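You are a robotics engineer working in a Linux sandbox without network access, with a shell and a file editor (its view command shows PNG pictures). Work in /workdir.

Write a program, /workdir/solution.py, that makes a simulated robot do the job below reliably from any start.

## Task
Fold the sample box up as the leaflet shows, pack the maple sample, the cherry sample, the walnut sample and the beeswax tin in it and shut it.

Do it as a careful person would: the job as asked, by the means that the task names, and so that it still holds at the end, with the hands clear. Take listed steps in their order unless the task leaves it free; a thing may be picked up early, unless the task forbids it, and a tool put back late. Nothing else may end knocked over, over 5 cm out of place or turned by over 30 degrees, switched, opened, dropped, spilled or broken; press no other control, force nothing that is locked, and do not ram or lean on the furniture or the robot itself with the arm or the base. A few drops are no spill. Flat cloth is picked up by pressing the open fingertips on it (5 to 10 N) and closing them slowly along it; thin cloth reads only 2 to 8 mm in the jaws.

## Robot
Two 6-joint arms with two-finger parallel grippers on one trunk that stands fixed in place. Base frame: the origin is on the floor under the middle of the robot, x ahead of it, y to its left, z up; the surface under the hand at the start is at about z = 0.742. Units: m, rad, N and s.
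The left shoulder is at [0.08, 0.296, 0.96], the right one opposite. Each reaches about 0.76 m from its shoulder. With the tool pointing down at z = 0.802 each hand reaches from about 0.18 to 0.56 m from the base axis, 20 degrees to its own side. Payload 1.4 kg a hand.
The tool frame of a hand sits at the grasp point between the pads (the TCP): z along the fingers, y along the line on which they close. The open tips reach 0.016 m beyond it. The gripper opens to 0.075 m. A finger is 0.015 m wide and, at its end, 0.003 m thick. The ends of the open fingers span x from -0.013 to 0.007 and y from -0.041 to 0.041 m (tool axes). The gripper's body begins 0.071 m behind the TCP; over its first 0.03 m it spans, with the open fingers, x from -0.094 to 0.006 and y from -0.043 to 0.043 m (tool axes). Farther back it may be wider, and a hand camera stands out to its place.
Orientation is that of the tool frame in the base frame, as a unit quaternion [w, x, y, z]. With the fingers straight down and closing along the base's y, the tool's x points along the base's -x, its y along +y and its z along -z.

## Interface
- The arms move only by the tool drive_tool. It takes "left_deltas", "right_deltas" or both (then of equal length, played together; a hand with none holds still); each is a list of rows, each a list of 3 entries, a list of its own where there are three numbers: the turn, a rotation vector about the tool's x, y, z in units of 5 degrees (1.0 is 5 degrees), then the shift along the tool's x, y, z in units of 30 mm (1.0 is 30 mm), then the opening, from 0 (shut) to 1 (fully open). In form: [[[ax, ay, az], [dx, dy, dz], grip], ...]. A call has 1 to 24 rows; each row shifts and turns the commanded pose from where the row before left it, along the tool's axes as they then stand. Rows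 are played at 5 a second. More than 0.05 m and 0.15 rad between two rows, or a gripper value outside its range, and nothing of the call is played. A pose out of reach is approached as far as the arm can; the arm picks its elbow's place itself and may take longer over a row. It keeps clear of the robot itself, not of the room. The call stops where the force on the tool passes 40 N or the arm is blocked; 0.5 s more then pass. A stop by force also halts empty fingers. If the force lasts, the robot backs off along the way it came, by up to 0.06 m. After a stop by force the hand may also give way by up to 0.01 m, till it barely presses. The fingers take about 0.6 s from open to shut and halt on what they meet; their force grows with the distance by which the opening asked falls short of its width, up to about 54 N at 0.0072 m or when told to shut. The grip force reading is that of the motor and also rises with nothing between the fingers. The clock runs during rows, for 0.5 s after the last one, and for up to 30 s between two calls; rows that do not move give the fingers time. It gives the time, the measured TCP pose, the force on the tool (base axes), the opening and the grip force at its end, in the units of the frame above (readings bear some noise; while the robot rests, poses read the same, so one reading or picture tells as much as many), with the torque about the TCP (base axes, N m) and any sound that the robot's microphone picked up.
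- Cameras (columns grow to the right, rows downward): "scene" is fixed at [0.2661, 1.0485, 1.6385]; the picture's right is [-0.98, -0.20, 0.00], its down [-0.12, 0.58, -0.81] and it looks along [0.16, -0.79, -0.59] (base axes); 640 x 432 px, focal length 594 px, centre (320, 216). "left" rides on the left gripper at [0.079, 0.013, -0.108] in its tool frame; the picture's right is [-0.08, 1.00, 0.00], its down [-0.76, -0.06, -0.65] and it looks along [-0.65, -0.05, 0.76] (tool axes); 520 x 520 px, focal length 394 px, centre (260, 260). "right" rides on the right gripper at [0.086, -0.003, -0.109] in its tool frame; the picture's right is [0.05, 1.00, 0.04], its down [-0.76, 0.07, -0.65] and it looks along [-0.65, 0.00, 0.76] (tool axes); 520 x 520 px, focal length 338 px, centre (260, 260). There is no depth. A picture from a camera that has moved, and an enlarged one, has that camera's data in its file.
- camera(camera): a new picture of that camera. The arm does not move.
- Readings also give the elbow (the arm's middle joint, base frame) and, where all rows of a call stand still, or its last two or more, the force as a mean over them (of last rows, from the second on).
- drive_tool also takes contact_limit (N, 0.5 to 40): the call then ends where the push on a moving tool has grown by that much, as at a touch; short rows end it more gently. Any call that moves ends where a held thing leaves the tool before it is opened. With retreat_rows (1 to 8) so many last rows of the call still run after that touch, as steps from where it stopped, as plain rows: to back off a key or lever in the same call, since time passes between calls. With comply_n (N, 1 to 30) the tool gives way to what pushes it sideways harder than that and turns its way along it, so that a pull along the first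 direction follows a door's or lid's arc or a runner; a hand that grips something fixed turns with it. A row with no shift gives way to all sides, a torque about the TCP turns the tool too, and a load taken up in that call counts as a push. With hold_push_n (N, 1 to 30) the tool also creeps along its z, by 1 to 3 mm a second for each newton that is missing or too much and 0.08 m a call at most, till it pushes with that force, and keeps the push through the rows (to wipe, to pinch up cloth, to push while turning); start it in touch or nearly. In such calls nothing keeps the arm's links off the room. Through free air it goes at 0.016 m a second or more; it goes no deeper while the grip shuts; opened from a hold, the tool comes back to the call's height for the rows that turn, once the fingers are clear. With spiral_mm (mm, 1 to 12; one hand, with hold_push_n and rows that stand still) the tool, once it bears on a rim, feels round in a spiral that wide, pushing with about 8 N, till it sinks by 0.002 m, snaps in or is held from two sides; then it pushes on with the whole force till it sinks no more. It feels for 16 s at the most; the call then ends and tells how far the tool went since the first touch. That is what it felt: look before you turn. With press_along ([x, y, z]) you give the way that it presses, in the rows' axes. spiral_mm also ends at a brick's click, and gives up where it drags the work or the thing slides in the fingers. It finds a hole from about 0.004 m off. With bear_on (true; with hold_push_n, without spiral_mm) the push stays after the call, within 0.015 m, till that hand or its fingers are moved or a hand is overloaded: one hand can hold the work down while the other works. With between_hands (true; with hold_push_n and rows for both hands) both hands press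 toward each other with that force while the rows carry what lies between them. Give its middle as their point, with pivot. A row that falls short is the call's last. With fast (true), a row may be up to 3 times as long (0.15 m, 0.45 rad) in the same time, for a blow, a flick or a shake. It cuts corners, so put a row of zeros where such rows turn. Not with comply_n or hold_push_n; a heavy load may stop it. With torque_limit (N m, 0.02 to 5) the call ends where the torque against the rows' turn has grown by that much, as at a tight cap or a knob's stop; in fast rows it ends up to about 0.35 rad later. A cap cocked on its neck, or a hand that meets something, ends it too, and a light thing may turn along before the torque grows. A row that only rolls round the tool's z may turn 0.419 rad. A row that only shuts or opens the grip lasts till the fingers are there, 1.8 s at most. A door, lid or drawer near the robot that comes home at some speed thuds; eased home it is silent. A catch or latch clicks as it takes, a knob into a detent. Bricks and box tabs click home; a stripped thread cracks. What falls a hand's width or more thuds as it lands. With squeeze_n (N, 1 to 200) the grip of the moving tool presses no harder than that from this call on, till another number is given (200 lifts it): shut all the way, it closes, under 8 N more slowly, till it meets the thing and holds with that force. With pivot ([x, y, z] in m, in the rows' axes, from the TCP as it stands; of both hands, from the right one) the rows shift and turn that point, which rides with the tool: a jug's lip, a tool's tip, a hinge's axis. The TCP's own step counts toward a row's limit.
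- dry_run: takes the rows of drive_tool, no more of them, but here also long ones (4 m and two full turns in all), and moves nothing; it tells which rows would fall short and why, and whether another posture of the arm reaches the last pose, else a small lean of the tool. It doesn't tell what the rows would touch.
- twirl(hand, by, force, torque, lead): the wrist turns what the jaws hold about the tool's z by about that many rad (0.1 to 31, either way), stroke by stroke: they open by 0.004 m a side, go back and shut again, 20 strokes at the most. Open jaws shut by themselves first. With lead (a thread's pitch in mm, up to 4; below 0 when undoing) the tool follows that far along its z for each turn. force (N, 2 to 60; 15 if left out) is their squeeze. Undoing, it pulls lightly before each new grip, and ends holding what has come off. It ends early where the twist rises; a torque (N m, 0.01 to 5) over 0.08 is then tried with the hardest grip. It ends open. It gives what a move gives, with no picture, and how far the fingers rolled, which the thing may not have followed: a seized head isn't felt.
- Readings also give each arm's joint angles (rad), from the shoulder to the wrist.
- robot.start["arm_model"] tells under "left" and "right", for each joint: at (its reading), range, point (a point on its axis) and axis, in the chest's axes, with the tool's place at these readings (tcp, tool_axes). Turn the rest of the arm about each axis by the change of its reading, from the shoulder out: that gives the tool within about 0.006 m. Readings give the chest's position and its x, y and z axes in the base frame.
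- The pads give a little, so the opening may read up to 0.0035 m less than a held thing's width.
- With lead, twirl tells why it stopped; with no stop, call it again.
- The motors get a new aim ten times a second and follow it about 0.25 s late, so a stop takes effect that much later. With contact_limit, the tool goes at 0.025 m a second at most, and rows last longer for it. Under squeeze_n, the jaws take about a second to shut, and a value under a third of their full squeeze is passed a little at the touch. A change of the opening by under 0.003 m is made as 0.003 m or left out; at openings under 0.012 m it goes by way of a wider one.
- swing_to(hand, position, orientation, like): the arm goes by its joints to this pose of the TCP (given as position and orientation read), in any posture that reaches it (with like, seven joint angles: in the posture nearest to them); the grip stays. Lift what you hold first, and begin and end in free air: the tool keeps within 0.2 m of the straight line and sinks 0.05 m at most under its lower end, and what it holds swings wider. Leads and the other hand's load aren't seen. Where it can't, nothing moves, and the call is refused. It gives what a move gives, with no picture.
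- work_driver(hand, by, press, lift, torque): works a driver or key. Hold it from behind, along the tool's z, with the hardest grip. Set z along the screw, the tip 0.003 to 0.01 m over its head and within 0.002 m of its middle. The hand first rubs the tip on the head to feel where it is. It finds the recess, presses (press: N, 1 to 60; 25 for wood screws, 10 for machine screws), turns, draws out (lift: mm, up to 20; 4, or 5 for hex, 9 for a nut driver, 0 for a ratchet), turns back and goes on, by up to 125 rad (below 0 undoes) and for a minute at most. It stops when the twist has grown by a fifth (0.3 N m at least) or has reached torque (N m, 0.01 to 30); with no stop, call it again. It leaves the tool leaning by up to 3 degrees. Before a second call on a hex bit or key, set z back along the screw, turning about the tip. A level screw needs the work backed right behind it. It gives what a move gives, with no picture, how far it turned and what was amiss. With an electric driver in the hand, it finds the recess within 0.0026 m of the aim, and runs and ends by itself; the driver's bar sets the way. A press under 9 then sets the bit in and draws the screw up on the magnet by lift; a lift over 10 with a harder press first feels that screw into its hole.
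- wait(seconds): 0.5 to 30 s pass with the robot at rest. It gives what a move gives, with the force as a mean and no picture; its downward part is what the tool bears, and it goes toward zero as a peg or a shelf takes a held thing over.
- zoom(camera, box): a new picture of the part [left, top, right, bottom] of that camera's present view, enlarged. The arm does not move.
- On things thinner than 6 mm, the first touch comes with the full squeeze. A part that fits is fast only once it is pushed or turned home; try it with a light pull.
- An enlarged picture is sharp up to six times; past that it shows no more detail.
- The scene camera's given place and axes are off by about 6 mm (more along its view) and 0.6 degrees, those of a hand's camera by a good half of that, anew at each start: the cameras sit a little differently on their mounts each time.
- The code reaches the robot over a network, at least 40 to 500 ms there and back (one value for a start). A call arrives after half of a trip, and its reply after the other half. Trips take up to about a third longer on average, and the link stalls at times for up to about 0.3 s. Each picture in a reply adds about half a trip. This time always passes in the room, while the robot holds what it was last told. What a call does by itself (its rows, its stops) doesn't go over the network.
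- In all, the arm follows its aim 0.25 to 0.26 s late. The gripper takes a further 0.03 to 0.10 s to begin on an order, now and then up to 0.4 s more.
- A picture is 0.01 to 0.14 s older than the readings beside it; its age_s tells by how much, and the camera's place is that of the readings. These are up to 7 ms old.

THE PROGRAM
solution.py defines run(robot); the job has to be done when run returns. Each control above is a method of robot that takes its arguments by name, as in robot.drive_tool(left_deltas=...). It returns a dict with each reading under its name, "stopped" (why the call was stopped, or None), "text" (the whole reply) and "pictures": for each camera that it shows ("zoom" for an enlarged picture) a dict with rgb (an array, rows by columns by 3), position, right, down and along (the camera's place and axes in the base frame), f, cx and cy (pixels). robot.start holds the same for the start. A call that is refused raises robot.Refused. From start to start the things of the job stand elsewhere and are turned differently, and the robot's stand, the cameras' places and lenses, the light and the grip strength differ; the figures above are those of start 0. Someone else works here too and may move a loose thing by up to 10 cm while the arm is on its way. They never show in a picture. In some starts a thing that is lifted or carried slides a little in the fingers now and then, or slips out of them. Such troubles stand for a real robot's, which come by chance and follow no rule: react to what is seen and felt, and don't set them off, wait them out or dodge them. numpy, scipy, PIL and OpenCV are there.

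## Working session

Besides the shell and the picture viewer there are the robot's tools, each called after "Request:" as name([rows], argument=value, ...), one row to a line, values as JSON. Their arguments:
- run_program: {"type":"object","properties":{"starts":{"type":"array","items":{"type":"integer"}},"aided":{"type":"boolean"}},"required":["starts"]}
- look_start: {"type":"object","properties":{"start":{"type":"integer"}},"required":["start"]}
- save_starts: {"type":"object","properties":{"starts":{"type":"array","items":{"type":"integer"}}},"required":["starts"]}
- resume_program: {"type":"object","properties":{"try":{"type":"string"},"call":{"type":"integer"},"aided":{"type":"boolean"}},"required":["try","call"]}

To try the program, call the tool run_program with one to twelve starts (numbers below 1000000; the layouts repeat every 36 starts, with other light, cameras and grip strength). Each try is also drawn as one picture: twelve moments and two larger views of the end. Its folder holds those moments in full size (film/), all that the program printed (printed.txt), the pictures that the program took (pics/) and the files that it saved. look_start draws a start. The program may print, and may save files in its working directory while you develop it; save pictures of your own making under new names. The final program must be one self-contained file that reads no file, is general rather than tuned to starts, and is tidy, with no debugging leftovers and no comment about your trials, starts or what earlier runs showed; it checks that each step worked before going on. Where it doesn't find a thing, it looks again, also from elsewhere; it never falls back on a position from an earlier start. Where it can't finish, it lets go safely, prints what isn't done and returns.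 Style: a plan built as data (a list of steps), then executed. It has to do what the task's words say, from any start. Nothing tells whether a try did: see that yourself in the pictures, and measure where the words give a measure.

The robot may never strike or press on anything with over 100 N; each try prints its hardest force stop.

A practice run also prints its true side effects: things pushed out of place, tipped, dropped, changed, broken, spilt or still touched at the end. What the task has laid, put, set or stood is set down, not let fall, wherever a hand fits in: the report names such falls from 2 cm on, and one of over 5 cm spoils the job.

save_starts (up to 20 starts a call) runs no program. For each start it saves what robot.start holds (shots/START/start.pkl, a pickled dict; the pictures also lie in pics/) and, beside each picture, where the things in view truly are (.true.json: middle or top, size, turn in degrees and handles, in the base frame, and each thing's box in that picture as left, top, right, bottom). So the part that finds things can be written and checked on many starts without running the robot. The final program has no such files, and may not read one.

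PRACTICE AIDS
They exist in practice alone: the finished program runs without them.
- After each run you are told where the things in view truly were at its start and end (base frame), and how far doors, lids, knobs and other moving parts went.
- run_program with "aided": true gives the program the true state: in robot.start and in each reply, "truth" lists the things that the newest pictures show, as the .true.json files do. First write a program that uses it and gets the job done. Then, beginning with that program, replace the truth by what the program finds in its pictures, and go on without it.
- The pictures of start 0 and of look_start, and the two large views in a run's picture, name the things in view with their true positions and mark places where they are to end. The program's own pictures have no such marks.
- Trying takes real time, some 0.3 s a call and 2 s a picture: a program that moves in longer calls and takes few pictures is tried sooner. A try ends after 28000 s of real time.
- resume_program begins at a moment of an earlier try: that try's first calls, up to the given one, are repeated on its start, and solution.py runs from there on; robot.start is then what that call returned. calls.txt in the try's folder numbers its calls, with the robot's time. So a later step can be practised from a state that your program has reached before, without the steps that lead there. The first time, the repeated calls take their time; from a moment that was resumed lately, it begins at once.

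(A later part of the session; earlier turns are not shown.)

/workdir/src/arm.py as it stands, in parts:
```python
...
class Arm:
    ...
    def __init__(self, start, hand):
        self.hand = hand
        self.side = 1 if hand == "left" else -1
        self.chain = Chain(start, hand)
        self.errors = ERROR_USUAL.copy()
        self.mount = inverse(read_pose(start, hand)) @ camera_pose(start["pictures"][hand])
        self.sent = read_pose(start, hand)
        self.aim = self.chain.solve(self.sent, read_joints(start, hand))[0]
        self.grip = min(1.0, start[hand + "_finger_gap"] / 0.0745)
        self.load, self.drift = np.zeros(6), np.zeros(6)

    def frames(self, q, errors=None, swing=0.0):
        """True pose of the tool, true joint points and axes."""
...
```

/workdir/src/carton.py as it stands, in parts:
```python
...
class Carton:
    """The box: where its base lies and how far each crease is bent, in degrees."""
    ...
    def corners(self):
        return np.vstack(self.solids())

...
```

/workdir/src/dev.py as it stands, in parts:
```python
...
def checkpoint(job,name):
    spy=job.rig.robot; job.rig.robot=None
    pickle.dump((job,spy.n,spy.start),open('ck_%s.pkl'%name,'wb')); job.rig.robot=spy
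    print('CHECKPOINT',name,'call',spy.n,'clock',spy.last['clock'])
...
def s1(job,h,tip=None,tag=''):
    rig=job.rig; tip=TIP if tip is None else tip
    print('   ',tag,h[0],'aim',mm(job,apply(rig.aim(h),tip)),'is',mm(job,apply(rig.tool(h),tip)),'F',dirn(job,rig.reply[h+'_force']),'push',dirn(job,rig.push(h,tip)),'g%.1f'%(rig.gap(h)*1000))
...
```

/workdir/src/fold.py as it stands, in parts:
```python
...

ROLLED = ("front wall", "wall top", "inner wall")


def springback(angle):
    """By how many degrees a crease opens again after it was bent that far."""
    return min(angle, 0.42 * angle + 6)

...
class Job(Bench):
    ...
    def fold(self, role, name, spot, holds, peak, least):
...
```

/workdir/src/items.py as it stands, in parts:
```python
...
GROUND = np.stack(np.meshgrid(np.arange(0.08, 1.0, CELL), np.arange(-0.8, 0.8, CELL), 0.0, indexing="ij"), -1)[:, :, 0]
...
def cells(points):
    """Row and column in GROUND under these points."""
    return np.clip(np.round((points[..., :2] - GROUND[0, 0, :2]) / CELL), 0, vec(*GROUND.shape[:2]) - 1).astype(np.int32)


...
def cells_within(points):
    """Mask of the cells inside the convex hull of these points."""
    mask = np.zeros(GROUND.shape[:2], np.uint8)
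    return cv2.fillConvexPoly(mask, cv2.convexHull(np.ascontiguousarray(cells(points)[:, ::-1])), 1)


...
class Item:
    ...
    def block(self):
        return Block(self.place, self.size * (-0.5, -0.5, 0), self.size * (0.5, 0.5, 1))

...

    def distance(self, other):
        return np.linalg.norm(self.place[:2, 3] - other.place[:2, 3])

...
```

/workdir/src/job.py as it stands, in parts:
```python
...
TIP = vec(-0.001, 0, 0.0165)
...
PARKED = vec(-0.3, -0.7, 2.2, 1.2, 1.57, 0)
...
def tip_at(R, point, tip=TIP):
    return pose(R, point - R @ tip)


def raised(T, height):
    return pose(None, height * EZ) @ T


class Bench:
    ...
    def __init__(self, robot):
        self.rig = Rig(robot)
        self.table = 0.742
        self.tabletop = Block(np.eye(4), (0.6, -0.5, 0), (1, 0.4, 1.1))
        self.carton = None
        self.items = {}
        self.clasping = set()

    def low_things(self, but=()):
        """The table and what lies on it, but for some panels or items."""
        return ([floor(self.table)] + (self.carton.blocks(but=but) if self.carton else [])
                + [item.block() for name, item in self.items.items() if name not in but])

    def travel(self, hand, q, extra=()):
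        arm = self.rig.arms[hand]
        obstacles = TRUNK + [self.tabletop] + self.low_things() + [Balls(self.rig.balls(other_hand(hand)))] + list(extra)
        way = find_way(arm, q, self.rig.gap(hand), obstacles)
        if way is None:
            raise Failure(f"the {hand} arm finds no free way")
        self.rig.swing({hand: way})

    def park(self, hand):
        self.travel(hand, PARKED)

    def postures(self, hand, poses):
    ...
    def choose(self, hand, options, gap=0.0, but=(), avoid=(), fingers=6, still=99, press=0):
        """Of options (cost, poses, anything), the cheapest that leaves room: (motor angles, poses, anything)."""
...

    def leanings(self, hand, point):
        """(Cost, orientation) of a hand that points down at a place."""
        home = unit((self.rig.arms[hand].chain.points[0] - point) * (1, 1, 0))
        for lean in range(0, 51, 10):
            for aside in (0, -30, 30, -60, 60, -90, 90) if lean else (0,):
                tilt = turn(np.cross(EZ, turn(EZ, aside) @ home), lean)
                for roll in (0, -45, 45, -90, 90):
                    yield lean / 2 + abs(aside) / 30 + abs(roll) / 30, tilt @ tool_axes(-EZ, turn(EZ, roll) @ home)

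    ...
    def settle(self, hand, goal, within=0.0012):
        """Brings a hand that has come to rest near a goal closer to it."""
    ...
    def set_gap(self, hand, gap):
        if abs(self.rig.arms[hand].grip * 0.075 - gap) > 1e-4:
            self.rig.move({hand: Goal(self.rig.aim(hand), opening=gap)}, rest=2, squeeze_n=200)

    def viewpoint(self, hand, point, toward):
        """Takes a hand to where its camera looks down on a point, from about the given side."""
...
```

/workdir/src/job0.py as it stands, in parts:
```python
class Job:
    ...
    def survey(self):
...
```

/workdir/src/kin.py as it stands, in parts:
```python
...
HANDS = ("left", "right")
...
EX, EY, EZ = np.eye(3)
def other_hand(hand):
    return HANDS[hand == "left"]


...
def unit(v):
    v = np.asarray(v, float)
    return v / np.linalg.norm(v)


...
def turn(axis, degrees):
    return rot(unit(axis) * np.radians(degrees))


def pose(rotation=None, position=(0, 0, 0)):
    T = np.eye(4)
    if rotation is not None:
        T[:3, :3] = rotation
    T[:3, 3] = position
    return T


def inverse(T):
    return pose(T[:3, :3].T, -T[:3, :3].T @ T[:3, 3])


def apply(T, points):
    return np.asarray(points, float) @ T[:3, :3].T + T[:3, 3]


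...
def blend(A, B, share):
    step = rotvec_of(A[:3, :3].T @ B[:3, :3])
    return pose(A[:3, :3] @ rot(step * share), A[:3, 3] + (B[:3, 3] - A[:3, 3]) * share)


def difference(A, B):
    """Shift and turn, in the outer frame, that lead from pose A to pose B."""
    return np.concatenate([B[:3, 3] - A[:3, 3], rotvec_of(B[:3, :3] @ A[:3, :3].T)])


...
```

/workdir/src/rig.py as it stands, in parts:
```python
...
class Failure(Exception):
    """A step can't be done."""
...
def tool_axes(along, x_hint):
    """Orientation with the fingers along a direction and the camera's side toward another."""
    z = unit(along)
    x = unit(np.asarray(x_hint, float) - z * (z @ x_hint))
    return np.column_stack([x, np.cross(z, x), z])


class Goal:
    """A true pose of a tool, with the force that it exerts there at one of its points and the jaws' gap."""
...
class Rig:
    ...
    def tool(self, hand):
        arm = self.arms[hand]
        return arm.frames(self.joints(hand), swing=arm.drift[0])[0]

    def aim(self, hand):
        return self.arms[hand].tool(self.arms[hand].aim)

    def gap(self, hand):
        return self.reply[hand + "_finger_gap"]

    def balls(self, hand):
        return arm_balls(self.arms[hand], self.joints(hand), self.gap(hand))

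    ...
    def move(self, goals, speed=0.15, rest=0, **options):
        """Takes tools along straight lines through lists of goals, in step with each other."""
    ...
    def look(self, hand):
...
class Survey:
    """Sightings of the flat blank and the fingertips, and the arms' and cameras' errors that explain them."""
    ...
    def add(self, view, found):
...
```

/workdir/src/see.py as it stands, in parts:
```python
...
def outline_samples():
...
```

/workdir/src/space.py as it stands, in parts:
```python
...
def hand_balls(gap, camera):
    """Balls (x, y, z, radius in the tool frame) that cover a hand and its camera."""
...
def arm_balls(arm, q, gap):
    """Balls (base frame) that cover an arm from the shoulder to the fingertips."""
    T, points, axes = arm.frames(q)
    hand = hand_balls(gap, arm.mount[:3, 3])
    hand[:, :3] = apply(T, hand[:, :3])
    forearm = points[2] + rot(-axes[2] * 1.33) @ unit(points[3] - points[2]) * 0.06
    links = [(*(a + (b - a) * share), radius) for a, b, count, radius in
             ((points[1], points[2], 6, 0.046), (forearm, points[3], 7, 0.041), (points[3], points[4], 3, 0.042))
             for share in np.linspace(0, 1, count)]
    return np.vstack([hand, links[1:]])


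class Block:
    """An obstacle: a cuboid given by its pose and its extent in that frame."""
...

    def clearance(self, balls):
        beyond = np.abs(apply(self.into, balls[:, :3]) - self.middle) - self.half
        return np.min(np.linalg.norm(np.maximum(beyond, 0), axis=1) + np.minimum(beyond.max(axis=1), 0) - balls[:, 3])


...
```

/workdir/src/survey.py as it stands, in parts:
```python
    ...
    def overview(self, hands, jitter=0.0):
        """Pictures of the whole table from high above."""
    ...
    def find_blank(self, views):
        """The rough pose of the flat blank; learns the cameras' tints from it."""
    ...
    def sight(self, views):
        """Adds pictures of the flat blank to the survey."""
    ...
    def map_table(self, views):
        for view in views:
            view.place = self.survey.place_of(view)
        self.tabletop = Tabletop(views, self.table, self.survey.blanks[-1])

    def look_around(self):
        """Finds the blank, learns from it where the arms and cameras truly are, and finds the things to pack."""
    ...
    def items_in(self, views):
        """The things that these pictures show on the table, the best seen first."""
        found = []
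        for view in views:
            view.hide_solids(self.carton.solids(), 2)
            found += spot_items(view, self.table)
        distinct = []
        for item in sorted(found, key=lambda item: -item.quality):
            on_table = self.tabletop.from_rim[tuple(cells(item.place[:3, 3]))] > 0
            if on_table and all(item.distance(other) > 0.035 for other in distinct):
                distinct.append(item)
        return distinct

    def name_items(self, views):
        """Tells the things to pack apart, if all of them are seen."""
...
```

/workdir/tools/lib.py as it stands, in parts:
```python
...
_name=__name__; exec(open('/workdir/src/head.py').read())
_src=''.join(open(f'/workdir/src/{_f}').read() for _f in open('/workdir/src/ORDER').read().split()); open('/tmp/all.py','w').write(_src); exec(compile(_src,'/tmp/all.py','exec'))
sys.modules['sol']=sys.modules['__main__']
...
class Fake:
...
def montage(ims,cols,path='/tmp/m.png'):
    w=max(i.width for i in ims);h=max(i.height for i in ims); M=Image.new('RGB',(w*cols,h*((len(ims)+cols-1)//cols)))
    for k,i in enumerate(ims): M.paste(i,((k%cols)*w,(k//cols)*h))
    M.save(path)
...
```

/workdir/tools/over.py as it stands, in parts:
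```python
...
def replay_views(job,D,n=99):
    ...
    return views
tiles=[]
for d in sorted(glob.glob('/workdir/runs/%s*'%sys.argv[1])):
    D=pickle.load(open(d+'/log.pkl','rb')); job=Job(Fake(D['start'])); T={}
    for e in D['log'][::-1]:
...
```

View /tmp/m.png

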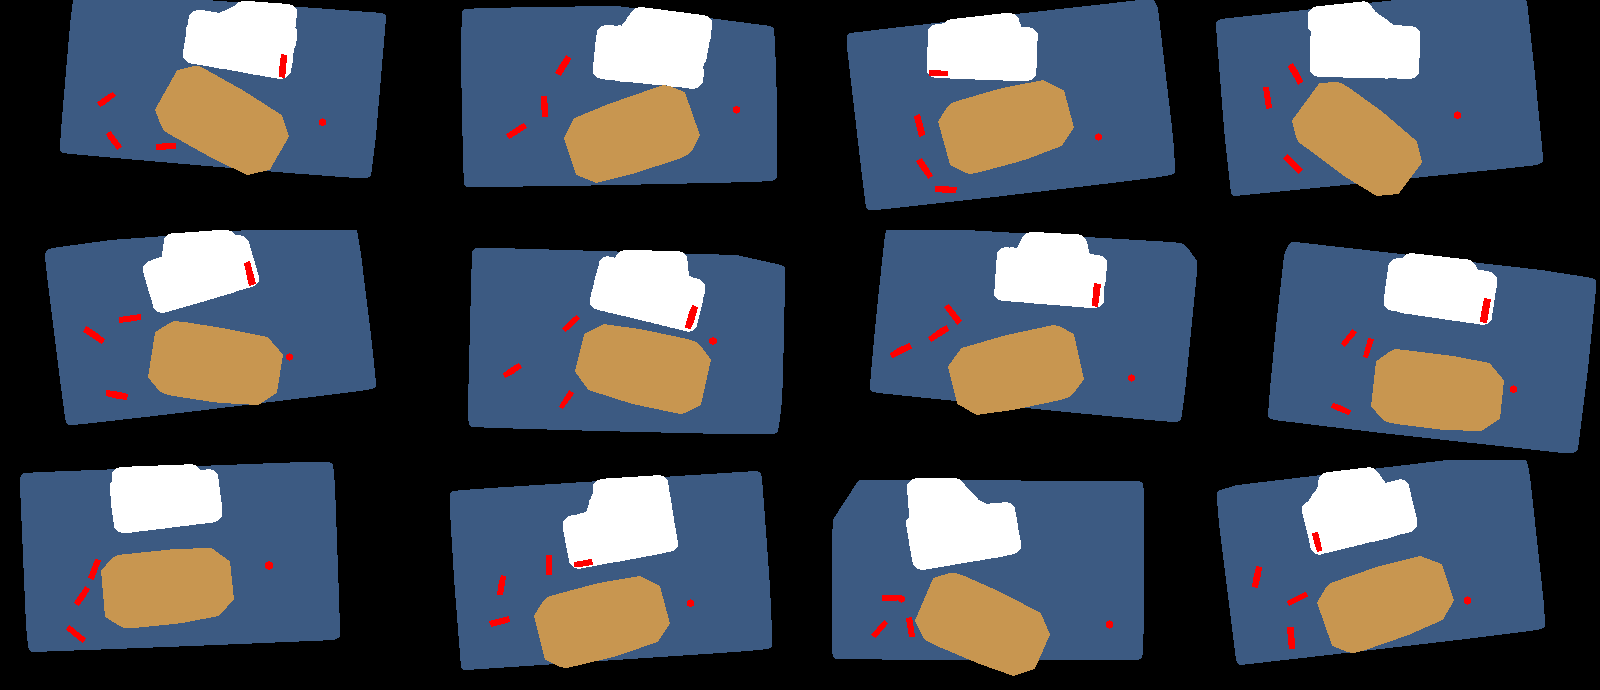

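```bash
cd /workdir && python3 - <<'E'
p='/workdir/src/survey.py'; s=open(p).read()
s=s.replace('''            on_table = self.tabletop.from_rim[tuple(cells(item.place[:3, 3]))] > 0
            if on_table and all(''','''            if self.tabletop.room(item.place[None, :3, 3]) > 0 and all(''')
open(p,'w').write(s)
p='/workdir/src/items.py'; s=open(p).read()
s=s.replace('''    def clearance(self, balls):
        aside''','''    def room(self, points):
        """How far the bare table reaches round all of these points."""
        return np.min(np.minimum(self.from_rim[tuple(cells(points).T)], self.from_leaflet[tuple(cells(points).T)]))

    def clearance(self, balls):
        aside''')
s=s.replace('''    def distance(self, other):''','''    def corners(self, place=None):
        shares = np.array(list(itertools.product((-0.5, 0.5), (-0.5, 0.5), (0, 1))))
        return apply(self.place if place is None else place, shares * self.size)

    def distance(self, other):''')
open(p,'w').write(s)
p='/workdir/src/space.py'; s=open(p).read()
s=s.replace("hand = hand_balls(gap, arm.mount[:3, 3])","hand = np.vstack([hand_balls(gap, arm.mount[:3, 3]), arm.held])")
open(p,'w').write(s)
p='/workdir/src/arm.py'; s=open(p).read()
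s=s.replace('''        self.load, self.drift = np.zeros(6), np.zeros(6)
''','''        self.load, self.drift = np.zeros(6), np.zeros(6)
        self.held = np.zeros((0, 4))
''')
open(p,'w').write(s)
open('/workdir/src/ORDER','w').write('kin.py see.py arm.py rig.py space.py items.py carton.py job.py survey.py fold.py pack.py\n')
E
cat > src/pack.py <<'E'

    # ------------------------------------------------------------ handling the things to pack

    def workplace(self, frontward):
        """The pose in which the box is worked on, its base that far toward the hand at its front."""
        near = self.carton.near
        ahead = next(x for x in np.arange(0.4, 0.6, 0.004) if self.tabletop.room(np.array([(x, -0.1, 0), (x, 0.1, 0)])) > 0.09)
        return pose(turn(EZ, 90 + 90 * near), (ahead, near * frontward, self.carton.place[2, 3]))

    def hand_for(self, name):
        return HANDS[int(self.items[name].place[1, 3] < 0)]

    def update_items(self, views):
        """Moves the known things to where these pictures show them; tells which were seen."""
        def unlike(pair):
            known, seen = self.items[pair[0]], pair[1]
            return min(known.distance(seen), 0.05) / 0.25 + np.linalg.norm(np.log(known.colour / seen.colour))

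        matched = {}
        for name, item in sorted(itertools.product(self.items, self.items_in(views)), key=unlike):
            if (name not in matched and name not in self.packed and item not in matched.values()
                    and item.is_round == self.items[name].is_round and unlike((name, item)) < 0.7):
                print('    seen', name, (item.place[:2, 3] - self.items[name].place[:2, 3]) * 1000, '%.2f' % unlike((name, item)), item.size[0] * 1000 // 1) #D
                matched[name], self.items[name].place = item, item.place
        return list(matched)

    def find_item(self, name):
        """Looks for a thing from above its last place, then all over the table."""
        hand, point = self.hand_for(name), self.items[name].place[:3, 3]
        self.viewpoint(hand, point, self.rig.arms[hand].chain.points[0] - point)
        if name in self.update_items([self.rig.look(hand)]):
            return
        self.park(other_hand(hand))
        for hands, jitter in (([hand], 0), ([other_hand(hand)], 0), (HANDS, 0.25)):
            if name in self.update_items(self.overview(hands, jitter)):
                return
        raise Failure(f"the {name} isn't found")

    def plan_carry(self, hand, name, places):
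        """Picks one of the places (cost, pose) and a grasp, as the tool's pose in the thing's frame, that suits it."""
        item, options = self.items[name], []
        neighbours = [other.block() for other in self.items.values() if other is not item]
        for heading, lean in itertools.product(range(0, 360, 30 if item.is_round else 180), range(-50, 31, 10)):
            R = turn(EZ, heading) @ tool_axes(-EZ, EX) @ turn(EY, lean)
            grasp = tip_at(R, (0.005 + 0.005 * abs(R[2, 0])) * EZ)
            taking = [item.place @ grasp @ STAND_OFF, item.place @ grasp, raised(item.place @ grasp, 0.04)]
            tips = np.column_stack([apply(taking[1], [TIP + side * (item.size[1] / 2 + 0.01) * EY for side in (1, -1)]), [0.003] * 2])
            crowding = max(0, 0.004 - min(block.clearance(tips) for block in neighbours)) * 1e4
            if self.postures(hand, taking):
                options += [(cost + abs(lean) / 2 + crowding, taking + [raised(place @ grasp, 0.07), place @ grasp], (grasp, place))
                            for cost, place in places]
        postures, _, (grasp, place) = self.choose(hand, options, item.size[1], but=[*self.items, *ROLLED, "near back ear", "far back ear"])
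        return postures, grasp, place

    def take(self, name, places):
        """Picks a thing up and carries it to above one of the places. Gives the hand, the grasp and that place."""
        item, rig = self.items[name], self.rig
        for _ in range(5):
            hand, expected = self.hand_for(name), item.place
            self.park(other_hand(hand))
            try:
                postures, grasp, place = self.plan_carry(hand, name, places)
            except Failure:
                self.draw_closer(hand, name)
                continue
            self.set_gap(hand, 0.075)
            self.travel(hand, postures[0])
            if name not in self.update_items([rig.look(hand)]):
                self.find_item(name)
                continue
            item.place = min((item.place @ pose(turn(EZ, angle)) for angle in range(0, 360, 1 if item.is_round else 180)),
                             key=lambda turned: abs(difference(expected, turned)[5]))
            if np.linalg.norm(difference(expected, item.place) * (1, 1, 0, 0, 0, 0.1)) > 0.025:
                continue
            T, wide = item.place @ grasp, min(0.075, item.size[1] + 0.022)
            rig.move({hand: [Goal(raised(T, 0.03), opening=wide), Goal(T)]}, speed=0.08)
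            self.settle(hand, Goal(T), 0.002)
            rig.move({hand: Goal(rig.aim(hand), opening=0)}, rest=5, squeeze_n=22)
            grasp = pose(None, EY * -apply(inverse(item.place) @ rig.tool(hand), TIP)) @ inverse(item.place) @ rig.tool(hand)
            rig.move({hand: Goal(raised(T, 0.04))}, speed=0.08)
            print('    took', name, 'gap %.1f' % (rig.gap(hand) * 1000), apply(grasp, TIP) * 1000) #D
            if self.grips(hand, name):
                rig.arms[hand].held = item.balls(inverse(grasp))
                self.carried = name
                self.travel(hand, postures[3])
                return hand, grasp, place
        raise Failure(f"the {name} can't be picked up")

    def grips(self, hand, name):
        return abs(self.rig.gap(hand) - self.items[name].size[1]) < 0.008

    def put(self, hand, name, grasp, place, spare):
        """Lowers the held thing onto a place, opens the jaws by so much and rises."""
        rig, T = self.rig, place @ grasp
        rig.move({hand: Goal(raised(T, 0.06))}, speed=0.08)
        self.settle(hand, Goal(raised(T, 0.06)))
        lowered = raised(rig.aim(hand), -0.0615)
        if not self.grips(hand, name):
            raise Failure(f"the {name} has slipped out of the fingers")
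        rig.move({hand: [Goal(raised(lowered, 0.02)), Goal(lowered, rows=3)]}, speed=0.05)
        s1(self, hand, tag='put') #D
        rig.move({hand: [Goal(lowered, opening=rig.gap(hand) + spare), Goal(lowered, rows=5), Goal(raised(lowered, 0.07))]},
                 speed=0.06, squeeze_n=200)
        self.items[name].place, self.carried, rig.arms[hand].held = place, None, np.zeros((0, 4))

    def draw_closer(self, hand, name):
        """Drags a thing that is too far off for a grasp toward the shoulder, with the fingertips on its top."""
        item, rig = self.items[name], self.rig
        home = (rig.arms[hand].chain.points[0] - item.place[:3, 3]) * (1, 1, 0)
        spot = apply(item.place, item.size * (0.25 * (item.place[:3, 0] @ unit(home)), 0, 1))
        options = []
        for aside, length in itertools.product(range(-45, 46, 15), (0.06, 0.1, 0.14)):
            pull = turn(EZ, aside) @ unit(home)
            track = np.vstack([item.balls(pose(None, pull * length * share) @ item.place) for share in (0.33, 0.67, 1)])
            room = min(thing.clearance(track - (0, 0, 0.008, 0)) for thing in self.low_things([name])[1:] + [self.tabletop])
            options.append((abs(np.linalg.norm(home - pull * length) - 0.45) + 10 * max(0, 0.012 - room), aside, pull * length))
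        pull = min(options)[2]
        options = [(cost, [tip_at(R, point) for point in (spot + 0.03 * EZ, spot, spot + pull, spot + pull + 0.05 * EZ)], None)
                   for cost, R in self.leanings(hand, spot, 60)]
        postures, (_, first, last, above), _ = self.choose(hand, options, but=[name])
        self.set_gap(hand, 0)
        self.travel(hand, postures[0])
        force = 3 * unit(pull) - 7 * EZ
        rig.move({hand: [Goal(first), Goal(first, -7 * EZ, TIP), Goal(first, force, TIP), Goal(last, force, TIP), Goal(last), Goal(above)]}, speed=0.05)
        print('    dragged', name, pull * 1000) #D
        item.place = pose(None, pull) @ item.place
        self.find_item(name)

    def clear_bench(self):
        """Sets the things to pack down within easy reach and out of the way of the folding."""
        places = [self.workplace(frontward) for frontward in (FRONT_WORK, BACK_WORK)]
        needed = [Block(place, (-0.165, -0.245, -1), (0.165, 0.385, 1)) for place in places]
        needed += [Block(blend(self.carton.place, places[0], share), (-0.16, -0.2, -1), (0.16, 0.34, 1)) for share in (0.15, 0.4, 0.7)]

        def reach(name, point):
            return np.linalg.norm((point - self.rig.arms[self.hand_for(name)].chain.points[0])[:2])

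        def awkward(name):
            item = self.items[name]
            return reach(name, item.place[:3, 3]) > 0.48 or min(block.clearance(item.balls()) for block in needed) < 0

        for _ in range(8):
            names = list(filter(awkward, self.items))
            if not names:
                return
            name = min(names, key=lambda name: reach(name, self.items[name].place[:3, 3]))
            item, spots = self.items[name], []
            for point in GROUND[::4, ::4].reshape(-1, 3) + self.table * EZ:
                if 0.22 < reach(name, point) < 0.46 and point[0] > 0.25:
                    place = pose(None, point)
                    if (self.tabletop.room(item.corners(place)) > 0.02
                            and min(block.clearance(item.balls(place)) for block in needed) > 0.012
                            and min(thing.clearance(item.balls(place)) for thing in self.low_things([name])[1:]) > 0.032):
                        spots.append((100 * (abs(point[1]) + abs(point[0] - 0.35)), place))
            spots = [(cost, place @ pose(turn(EZ, angle))) for cost, place in sorted(spots, key=lambda spot: spot[0])[:40:4]
                     for angle in range(0, 360, 90 if item.is_round else 180)]
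            hand, grasp, place = self.take(name, spots)
            self.put(hand, name, grasp, place, 0.018)
            print('  staged', name, place[:2, 3] * 1000) #D
        raise Failure("the things to pack stay in the way")
E
python3 - <<'E'
p='/workdir/src/job.py'; s=open(p).read()
s=s.replace('''        self.items = {}
''','''        self.items, self.packed, self.carried = {}, {}, None
''')
s=s.replace("for name, item in self.items.items() if name not in but])","for name, item in self.items.items() if name not in (*but, *self.packed, self.carried)])")
s=s.replace("def leanings(self, hand, point):","def leanings(self, hand, point, most=50):").replace("for lean in range(0, 51, 10):","for lean in range(0, most + 1, 10):")
s=s.replace('''    def park(self, hand):
        self.travel(hand, PARKED)''','''    def park(self, hand):
        if np.abs(self.rig.arms[hand].aim - PARKED).max() > 0.05:
            self.travel(hand, PARKED)''')
open(p,'w').write(s)
p='/workdir/src/fold.py'; s=open(p).read()
s=s.replace('''"inner wall")


def springback''','''"inner wall")
FRONT_WORK, BACK_WORK = 0.07, -0.01
STAND_OFF = pose(None, (0.03, 0, -0.06))


def springback''')
open(p,'w').write(s)
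E
cat > /tmp/g.py <<'E'
exec(open('/workdir/tools/over.py').read().split('tiles=[]')[0])
tiles=[]
for d in sorted(glob.glob('/workdir/runs/072*')):
    f='/tmp/job_%s.pkl'%d[-2:]
    D=pickle.load(open(d+'/log.pkl','rb')); job=Job(Fake(D['start'])); _p=print; print=lambda *a,**k:0
    views=replay_views(job,D,11)
    job.survey=Survey(job.rig,job.find_blank(views)); job.sight(views); job.map_table(views); job.carton=Carton(job.survey.blanks[-1]); job.name_items(views)
    im=np.zeros(GROUND.shape,np.uint8); im[job.tabletop.from_rim>0]=(60,90,130); im[job.tabletop.from_leaflet<0]=255; im[cells_within(job.carton.corners())>0]=(120,90,50)
    im[cells_within(apply(job.workplace(FRONT_WORK),outline_samples()[0]))>0]=(200,150,80)
    for i in job.items.values(): im[cells_within(i.corners())>0]=(255,0,0)
    log=[]
    def take(name,places):
        for _ in range(4):
            h=job.hand_for(name)
            try:
                ps,g,pl=job.plan_carry(h,name,places); log.append('%s lean %.0f q3 %.0f'%(name[:2],np.degrees(np.arcsin(g[2,0])),np.degrees(min(q[2] for q in ps)))); return h,g,pl
            except Failure:
                job.draw_closer(h,name); log.append('DRAG '+name[:2]); im[cells_within(job.items[name].corners())>0]=(255,0,255)
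        raise Failure('x')
    def put(h,n,g,pl,sp): job.items[n].place=pl; im[cells_within(job.items[n].corners())>0]=(0,255,0)
    job.take=take; job.put=put; job.travel=job.set_gap=job.find_item=job.rig.move=lambda *a,**k:0; t0=time.time()
    try: job.clear_bench()
    except Failure as e: log.append('FAIL %s'%e)
    print=_p; print(d[-2:],'x %.3f'%job.workplace(0)[0,3],'%.0fs'%(time.time()-t0),log)
    tiles.append(Image.fromarray(im[::-1,::-1]))
montage(tiles,4)
E
python3 /tmp/g.py
```

```text
36 x 0.436 5s ['ch lean 0 q3 80', 'ma lean 0 q3 73', 'be lean 0 q3 59', 'wa lean -40 q3 57']
39 x 0.400 8s ['ma lean 0 q3 84', 'ch lean -20 q3 70', 'be lean -30 q3 69', 'DRAG wa', 'DRAG wa', 'DRAG wa', 'DRAG wa', 'FAIL x']
42 x 0.400 3s ['wa lean 0 q3 108', 'ma lean 0 q3 99', 'be lean 0 q3 94', 'ch lean -10 q3 79']
43 x 0.400 6s ['be lean 0 q3 65', 'ch lean -40 q3 71', 'DRAG wa', 'wa lean -30 q3 66']
45 x 0.400 7s ['ma lean 0 q3 110', 'be lean 0 q3 83', 'ch lean -30 q3 70', 'DRAG wa', 'wa lean -10 q3 75']
46 x 0.400 18s ['wa lean 0 q3 109', 'ma lean -10 q3 78', 'be lean -30 q3 75', 'DRAG ch', 'DRAG ch', 'DRAG ch', 'DRAG ch', 'FAIL x']
53 x 0.400 2s ['wa lean 0 q3 64', 'DRAG ma', 'DRAG ma', 'DRAG ma', 'DRAG ma', 'FAIL x']
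55 x 0.400 2s ['ch lean 0 q3 112', 'ma lean -20 q3 78', 'wa lean -20 q3 68']
57 x 0.400 7s ['ma lean -20 q3 66', 'be lean 20 q3 67']
60 x 0.400 3s ['be lean 0 q3 104', 'ch lean -40 q3 99']
62 x 0.400 1s ['wa lean 0 q3 79']
69 x 0.400 3s ['be lean 0 q3 102', 'wa lean -30 q3 65']
```

View /tmp/m.png

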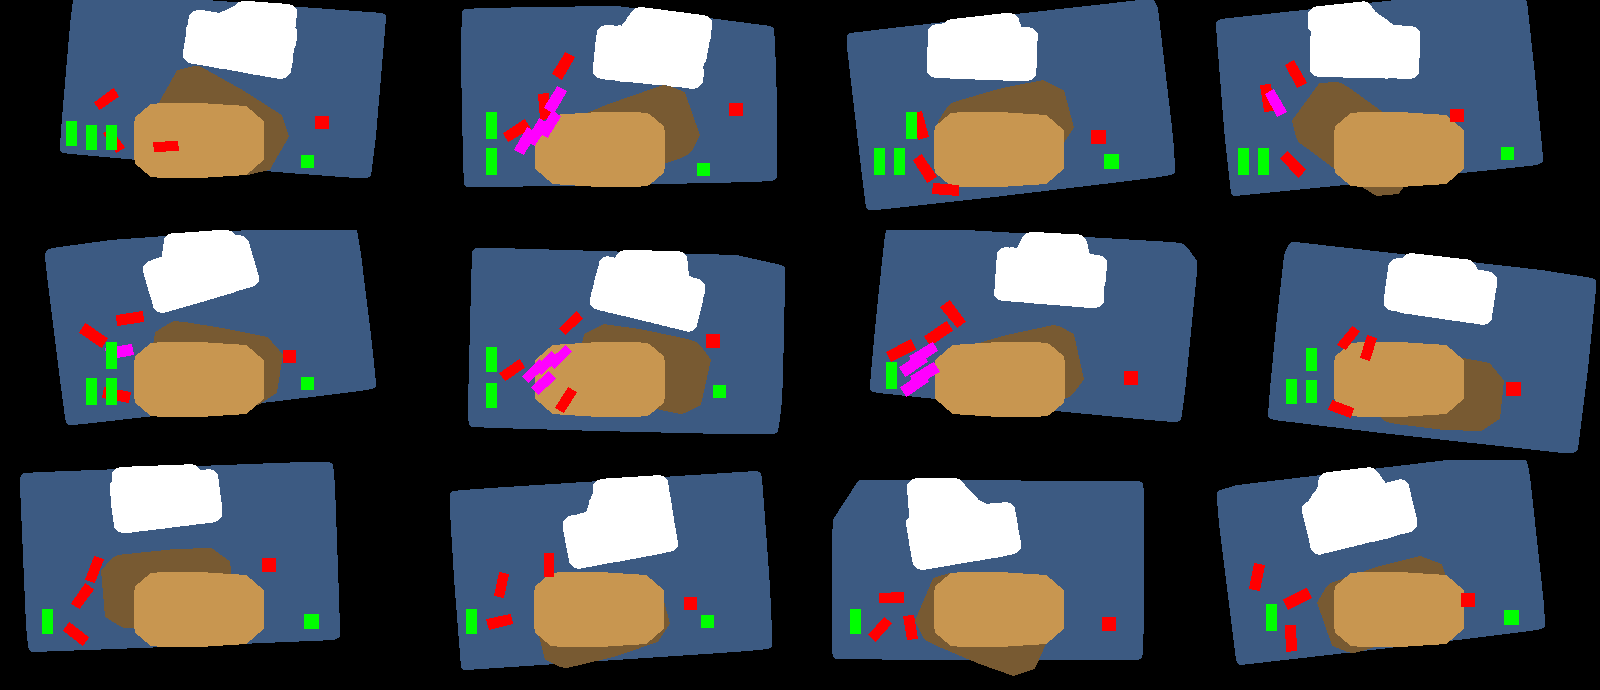

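```bash
cd /workdir && python3 - <<'E'
p='/workdir/src/pack.py'; s=open(p).read()
a=s.index("    def clear_bench")
s=s[:a]+'''    def clear_bench(self):
        """Sets the things to pack down within easy reach and out of the way of the folding."""
        places = [self.workplace(frontward) for frontward in (FRONT_WORK, BACK_WORK)]
        needed = [Block(place, (-0.06, -0.24, -1), (0.06, 0.38, 1)) for place in places]
        places += [blend(self.carton.place, places[0], share) for share in (0.15, 0.4, 0.7)]
        needed += [Block(place, (-u, front, -1), (u, back, 1)) for place in places
                   for u, front, back in ((0.16, -0.16, 0.28), (0.11, -0.21, 0.345))]

        def reach(name, point):
            return np.linalg.norm((point - self.rig.arms[self.hand_for(name)].chain.points[0])[:2])

        def in_the_way(name, place, margin):
            return min(block.clearance(self.items[name].balls(place)) for block in needed) < margin

        set_down = set()
        for _ in range(8):
            names = [name for name, item in self.items.items()
                     if in_the_way(name, item.place, 0) or reach(name, item.place[:3, 3]) > (0.56 if name in set_down else 0.48)]
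            if not names:
                return
            name = min(names, key=lambda name: reach(name, self.items[name].place[:3, 3]))
            item, others, spots = self.items[name], self.low_things([name])[1:], []
            for point in GROUND[42::3, ::2].reshape(-1, 3) + self.table * EZ:
                place = pose(None, point)
                if (0.22 < reach(name, point) < 0.54 and self.tabletop.room(item.corners(place)) > 0.02
                        and not in_the_way(name, place, 0.012) and min(thing.clearance(item.balls(place)) for thing in others) > 0.028):
                    spots.append((100 * (abs(point[1]) + abs(point[0] - 0.33)), place))
            spots = [(cost, place @ pose(turn(EZ, angle))) for cost, place in sorted(spots, key=lambda spot: spot[0])[:100:10]
                     for angle in range(0, 360, 90 if item.is_round else 180)]
            if not spots:
                raise Failure(f"there is no room to set the {name} aside")
            hand, grasp, place = self.take(name, spots)
            self.put(hand, name, grasp, place, 0.018)
            set_down.add(name)
            print('  staged', name, place[:2, 3] * 1000) #D
        raise Failure("the things to pack stay in the way")
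'''
open(p,'w').write(s)
E
python3 /tmp/g.py; cat > exp/a1.py <<'E'
def items_err(job):
    T={}
    for e in job.rig.robot.log:
        if e['kind']=='pic': T.update(e['truth'])
    print('  items',*['%s %s'%(n[:2],((i.place[:2,3]-T[n]['centre'][:2])*1000).round()) for n,i in job.items.items() if n in T],'box',((job.carton.place[:3,3]-T['sample box']['centre'])*1000).round() if T else '')
def main(spy):
    job=spy.job=Job(spy); job.look_around(); items_err(job); checkpoint(job,'cal')
    job.clear_bench(); checkpoint(job,'clear')
E
./mk a1
```

```text
36 x 0.436 9s ['ch lean 0 q3 83', 'ma lean 0 q3 73', 'be lean 0 q3 59', 'wa lean -40 q3 57']
39 x 0.400 8s ['ma lean 0 q3 84', 'ch lean -20 q3 70', 'be lean -30 q3 69', 'wa lean -50 q3 34']
42 x 0.400 6s ['wa lean 0 q3 114', 'ma lean 0 q3 106', 'be lean 0 q3 94', 'ch lean 0 q3 64']
43 x 0.400 10s ['be lean 0 q3 65', 'ch lean -40 q3 71', 'DRAG wa', 'wa lean -30 q3 66']
45 x 0.400 10s ['ma lean 0 q3 116', 'be lean 0 q3 83', 'ch lean -30 q3 70', 'DRAG wa', 'wa lean 0 q3 67']
46 x 0.400 19s ['wa lean 0 q3 111', 'ma lean 0 q3 68', 'be lean -30 q3 75', 'ch lean -40 q3 66']
53 x 0.400 1s ['FAIL there is no room to set the maple sample aside']
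55 x 0.400 4s ['ch lean 0 q3 118', 'ma lean -20 q3 78', 'wa lean -20 q3 68']
57 x 0.400 9s ['ma lean -20 q3 66', 'be lean 20 q3 67']
60 x 0.400 6s ['be lean 0 q3 104', 'ch lean -40 q3 99']
62 x 0.400 1s ['wa lean 10 q3 107']
69 x 0.400 5s ['be lean 0 q3 102', 'wa lean -30 q3 65']
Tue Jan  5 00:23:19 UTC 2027
```

Request:
run_program(starts=[39,43,55], aided=true)

```text
start 39: the program ran to its end; ended at 266 s after 113 calls; force stops 0; side effects: none; picture: runs/073_start39/film.png
truly, at the start (base frame, m): sample box middle [0.487, -0.193, 0.746], turned 19.0 degrees; maple sample middle [0.481, 0.333, 0.754], turned 123.0 degrees; sample box inside top [0.486, -0.191, 0.748], turned 19.0 degrees; cherry sample middle [0.578, 0.221, 0.754], turned -177.0 degrees; walnut sample middle [0.741, 0.145, 0.754], turned -32.0 degrees; beeswax tin middle [0.567, -0.548, 0.755], turned 15.0 degrees; sample box left side middle [0.371, -0.233, 0.746], turned to 0.0 degrees (shut 90.0, open 0.0); sample box left front ear middle [0.406, -0.335, 0.746], turned to -0.0 degrees (shut 90.0, open 0.0); sample box left back ear middle [0.336, -0.132, 0.746], turned to 0.0 degrees (shut 90.0, open 0.0); sample box front wall middle [0.522, -0.295, 0.746], turned to -0.0 degrees (shut 90.0, open 0.0); sample box back wall middle [0.452, -0.092, 0.746], turned to -0.0 degrees (shut 90.0, open 0.0); sample box wall top middle [0.531, -0.322, 0.746], turned to -0.0 degrees (shut 90.0, open 0.0); sample box left lid wing middle [0.312, -0.029, 0.746], turned to 0.0 degrees (shut 90.0, open 0.0); sample box inner wall middle [0.54, -0.349, 0.746], turned to -0.0 degrees (shut 90.0, open 0.0); sample box lid middle [0.418, 0.005, 0.746], turned to 0.0 degrees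 (shut 90.0, open 0.0); sample box right side middle [0.602, -0.153, 0.746], turned to 0.0 degrees (shut 90.0, open 0.0)
truly, at the end (base frame, m): sample box middle [0.487, -0.193, 0.746], turned 19.0 degrees; maple sample middle [0.336, 0.431, 0.754], turned 180.0 degrees; sample box inside top [0.486, -0.191, 0.748], turned 19.0 degrees; cherry sample middle [0.347, 0.502, 0.754], turned 180.0 degrees; walnut sample middle [0.741, 0.145, 0.754], turned -32.0 degrees; beeswax tin middle [0.323, -0.374, 0.755], turned 15.0 degrees; sample box right lid wing middle [0.523, 0.044, 0.746], turned to 0.0 degrees (shut 90.0, open 0.0); sample box lid flap middle [0.386, 0.097, 0.746], turned to 0.0 degrees (shut 90.0, open 0.0); sample box lid middle [0.418, 0.005, 0.746], turned to 0.0 degrees (shut 90.0, open 0.0); sample box right back ear middle [0.567, -0.052, 0.746], turned to 0.0 degrees (shut 90.0, open 0.0); sample box left side middle [0.371, -0.233, 0.746], turned to 0.0 degrees (shut 90.0, open 0.0); sample box left front ear middle [0.406, -0.335, 0.746], turned to -0.0 degrees (shut 90.0, open 0.0); sample box left back ear middle [0.336, -0.132, 0.746], turned to 0.0 degrees (shut 90.0, open 0.0); sample box back wall middle [0.452, -0.092, 0.746], turned to -0.0 degrees (shut 90.0, open 0.0); sample box left lid wing middle [0.312, -0.029, 0.746], turned to 0.0 degrees (shut 90.0, open 0.0); sample box front wall middle [0.522, -0.295, 0.746], turned to -0.0 degrees (shut 90.0, open 0.0)
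truly, parts that move: sample box left side turns from 90 (shut) to 0 (open) degrees: 0 at the start, 0 to 0 on the way, 0 at the end; sample box left front ear turns from 90 (shut) to 0 (open) degrees: -0 at the start, -0 to -0 on the way, -0 at the end; sample box left back ear turns from 90 (shut) to 0 (open) degrees: 0 at the start, 0 to 0 on the way, 0 at the end; sample box front wall turns from 90 (shut) to 0 (open) degrees: -0 at the start, -0 to -0 on the way, -0 at the end; sample box back wall turns from 90 (shut) to 0 (open) degrees: -0 at the start, -0 to -0 on the way, -0 at the end; sample box wall top turns from 90 (shut) to 0 (open) degrees: -0 at the start, -0 to -0 on the way, -0 at the end; sample box left lid wing turns from 90 (shut) to 0 (open) degrees: 0 at the start, 0 to 0 on the way, 0 at the end; sample box inner wall turns from 90 (shut) to 0 (open) degrees: -0 at the start, -0 to -0 on the way, -0 at the end
 raise Failure(f"the {name} can't be picked up")
sol.Failure: the walnut sample can't be picked up

start 43: the program ran to its end; ended at 184 s after 92 calls; force stops 0; side effects: none; picture: runs/073_start43/film.png
truly, at the start (base frame, m): sample box middle [0.484, 0.225, 0.734], turned 144.0 degrees; maple sample middle [0.347, 0.43, 0.742], turned -136.0 degrees; sample box inside top [0.483, 0.224, 0.736], turned 144.0 degrees; cherry sample middle [0.612, 0.532, 0.742], turned -171.0 degrees; walnut sample middle [0.709, 0.421, 0.742], turned 30.0 degrees; beeswax tin middle [0.542, -0.229, 0.743], turned -176.0 degrees; sample box lid flap middle [0.304, -0.023, 0.734], turned to 0.0 degrees (shut 90.0, open 0.0); sample box lid middle [0.361, 0.056, 0.734], turned to 0.0 degrees (shut 90.0, open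 0.0); sample box right side middle [0.385, 0.297, 0.734], turned to 0.0 degrees (shut 90.0, open 0.0); sample box right lid wing middle [0.269, 0.119, 0.734], turned to 0.0 degrees (shut 90.0, open 0.0); sample box right front ear middle [0.449, 0.384, 0.734], turned to -0.0 degrees (shut 90.0, open 0.0); sample box left lid wing middle [0.449, -0.012, 0.734], turned to 0.0 degrees (shut 90.0, open 0.0); sample box right back ear middle [0.323, 0.211, 0.734], turned to 0.0 degrees (shut 90.0, open 0.0); sample box back wall middle [0.421, 0.138, 0.734], turned to -0.0 degrees (shut 90.0, open 0.0); sample box front wall middle [0.547, 0.312, 0.734], turned to -0.0 degrees (shut 90.0, open 0.0); sample box wall top middle [0.564, 0.335, 0.734], turned to -0.0 degrees (shut 90.0, open 0.0)
truly, at the end (base frame, m): sample box middle [0.484, 0.225, 0.734], turned 144.0 degrees; maple sample middle [0.347, 0.43, 0.742], turned -136.0 degrees; sample box inside top [0.483, 0.224, 0.736], turned 144.0 degrees; cherry sample middle [0.612, 0.532, 0.742], turned -171.0 degrees; walnut sample middle [0.709, 0.421, 0.742], turned 30.0 degrees; beeswax tin middle [0.387, -0.426, 0.743], turned -176.0 degrees; sample box right front ear middle [0.449, 0.384, 0.734], turned to -0.0 degrees (shut 90.0, open 0.0); sample box inner wall middle [0.581, 0.358, 0.734], turned to -0.0 degrees (shut 90.0, open 0.0); sample box wall top middle [0.564, 0.335, 0.734], turned to -0.0 degrees (shut 90.0, open 0.0); sample box front wall middle [0.547, 0.312, 0.734], turned to -0.0 degrees (shut 90.0, open 0.0); sample box left front ear middle [0.646, 0.24, 0.734], turned to -0.0 degrees (shut 90.0, open 0.0); sample box right back ear middle [0.323, 0.211, 0.734], turned to 0.0 degrees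 (shut 90.0, open 0.0); sample box left side middle [0.583, 0.153, 0.734], turned to 0.0 degrees (shut 90.0, open 0.0); sample box back wall middle [0.421, 0.138, 0.734], turned to -0.0 degrees (shut 90.0, open 0.0); sample box lid flap middle [0.304, -0.023, 0.734], turned to 0.0 degrees (shut 90.0, open 0.0)
truly, parts that move: sample box lid flap turns from 90 (shut) to 0 (open) degrees: 0 at the start, 0 to 0 on the way, 0 at the end; sample box lid turns from 90 (shut) to 0 (open) degrees: 0 at the start, 0 to 0 on the way, 0 at the end; sample box right side turns from 90 (shut) to 0 (open) degrees: 0 at the start, 0 to 0 on the way, 0 at the end; sample box right lid wing turns from 90 (shut) to 0 (open) degrees: 0 at the start, 0 to 0 on the way, 0 at the end; sample box right front ear turns from 90 (shut) to 0 (open) degrees: -0 at the start, -0 to -0 on the way, -0 at the end; sample box left lid wing turns from 90 (shut) to 0 (open) degrees: 0 at the start, 0 to 0 on the way, 0 at the end; sample box right back ear turns from 90 (shut) to 0 (open) degrees: 0 at the start, 0 to 0 on the way, 0 at the end; sample box back wall turns from 90 (shut) to 0 (open) degrees: -0 at the start, -0 to -0 on the way, -0 at the end
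 raise Failure(f"the {name} can't be picked up")
sol.Failure: the cherry sample can't be picked up

start 55: the program ran to its end; ended at 131 s after 64 calls; force stops 1, the hardest at 40 N; side effects: none; picture: runs/073_start55/film.png
truly, at the start (base frame, m): sample box middle [0.365, -0.087, 0.733], turned 173.0 degrees; maple sample middle [0.531, 0.121, 0.74], turned 163.0 degrees; sample box inside top [0.365, -0.089, 0.734], turned 173.0 degrees; cherry sample middle [0.289, 0.231, 0.74], turned 69.0 degrees; walnut sample middle [0.573, 0.2, 0.74], turned -39.0 degrees; beeswax tin middle [0.364, -0.462, 0.74], turned -58.0 degrees; sample box back wall middle [0.351, -0.194, 0.733], turned to -0.0 degrees (shut 90.0, open 0.0); sample box right back ear middle [0.23, -0.178, 0.733], turned to 0.0 degrees (shut 90.0, open 0.0); sample box right side middle [0.244, -0.072, 0.733], turned to 0.0 degrees (shut 90.0, open 0.0); sample box lid middle [0.338, -0.295, 0.733], turned to 0.0 degrees (shut 90.0, open 0.0); sample box right lid wing middle [0.227, -0.284, 0.733], turned to 0.0 degrees (shut 90.0, open 0.0); sample box left back ear middle [0.472, -0.209, 0.733], turned to 0.0 degrees (shut 90.0, open 0.0); sample box front wall middle [0.379, 0.019, 0.733], turned to -0.0 degrees (shut 90.0, open 0.0); sample box right front ear middle [0.258, 0.035, 0.733], turned to -0.0 degrees (shut 90.0, open 0.0); sample box left side middle [0.486, -0.103, 0.733], turned to 0.0 degrees (shut 90.0, open 0.0); sample box wall top middle [0.382, 0.048, 0.733], turned to -0.0 degrees (shut 90.0, open 0.0)
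truly, at the end (base frame, m): sample box middle [0.365, -0.087, 0.733], turned 173.0 degrees; maple sample middle [0.531, 0.121, 0.74], turned 163.0 degrees; sample box inside top [0.365, -0.089, 0.734], turned 173.0 degrees; cherry sample middle [0.26, 0.32, 0.74], turned 71.0 degrees; walnut sample middle [0.573, 0.2, 0.74], turned -39.0 degrees; beeswax tin middle [0.364, -0.462, 0.74], turned -58.0 degrees; sample box inner wall middle [0.386, 0.076, 0.733], turned to -0.0 degrees (shut 90.0, open 0.0); sample box right front ear middle [0.258, 0.035, 0.733], turned to -0.0 degrees (shut 90.0, open 0.0); sample box wall top middle [0.382, 0.048, 0.733], turned to -0.0 degrees (shut 90.0, open 0.0); sample box front wall middle [0.379, 0.019, 0.733], turned to -0.0 degrees (shut 90.0, open 0.0); sample box right lid wing middle [0.227, -0.284, 0.733], turned to 0.0 degrees (shut 90.0, open 0.0); sample box lid flap middle [0.326, -0.392, 0.733], turned to 0.0 degrees (shut 90.0, open 0.0); sample box lid middle [0.338, -0.295, 0.733], turned to 0.0 degrees (shut 90.0, open 0.0); sample box left front ear middle [0.5, 0.004, 0.733], turned to -0.0 degrees (shut 90.0, open 0.0); sample box right back ear middle [0.23, -0.178, 0.733], turned to 0.0 degrees (shut 90.0, open 0.0); sample box back wall middle [0.351, -0.194, 0.733], turned to -0.0 degrees (shut 90.0, open 0.0)
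truly, parts that move: sample box back wall turns from 90 (shut) to 0 (open) degrees: -0 at the start, -0 to -0 on the way, -0 at the end; sample box right back ear turns from 90 (shut) to 0 (open) degrees: 0 at the start, 0 to 0 on the way, 0 at the end; sample box right side turns from 90 (shut) to 0 (open) degrees: 0 at the start, 0 to 0 on the way, 0 at the end; sample box lid turns from 90 (shut) to 0 (open) degrees: 0 at the start, 0 to 0 on the way, 0 at the end; sample box right lid wing turns from 90 (shut) to 0 (open) degrees: 0 at the start, 0 to 0 on the way, 0 at the end; sample box left back ear turns from 90 (shut) to 0 (open) degrees: 0 at the start, 0 to 0 on the way, 0 at the end; sample box front wall turns from 90 (shut) to 0 (open) degrees: -0 at the start, -0 to -0 on the way, -0 at the end; sample box right front ear turns from 90 (shut) to 0 (open) degrees: -0 at the start, -0 to -0 on the way, -0 at the end
3, in play
    raise Halt("an arm was stopped on its way")
sol.Halt: an arm was stopped on its way
```

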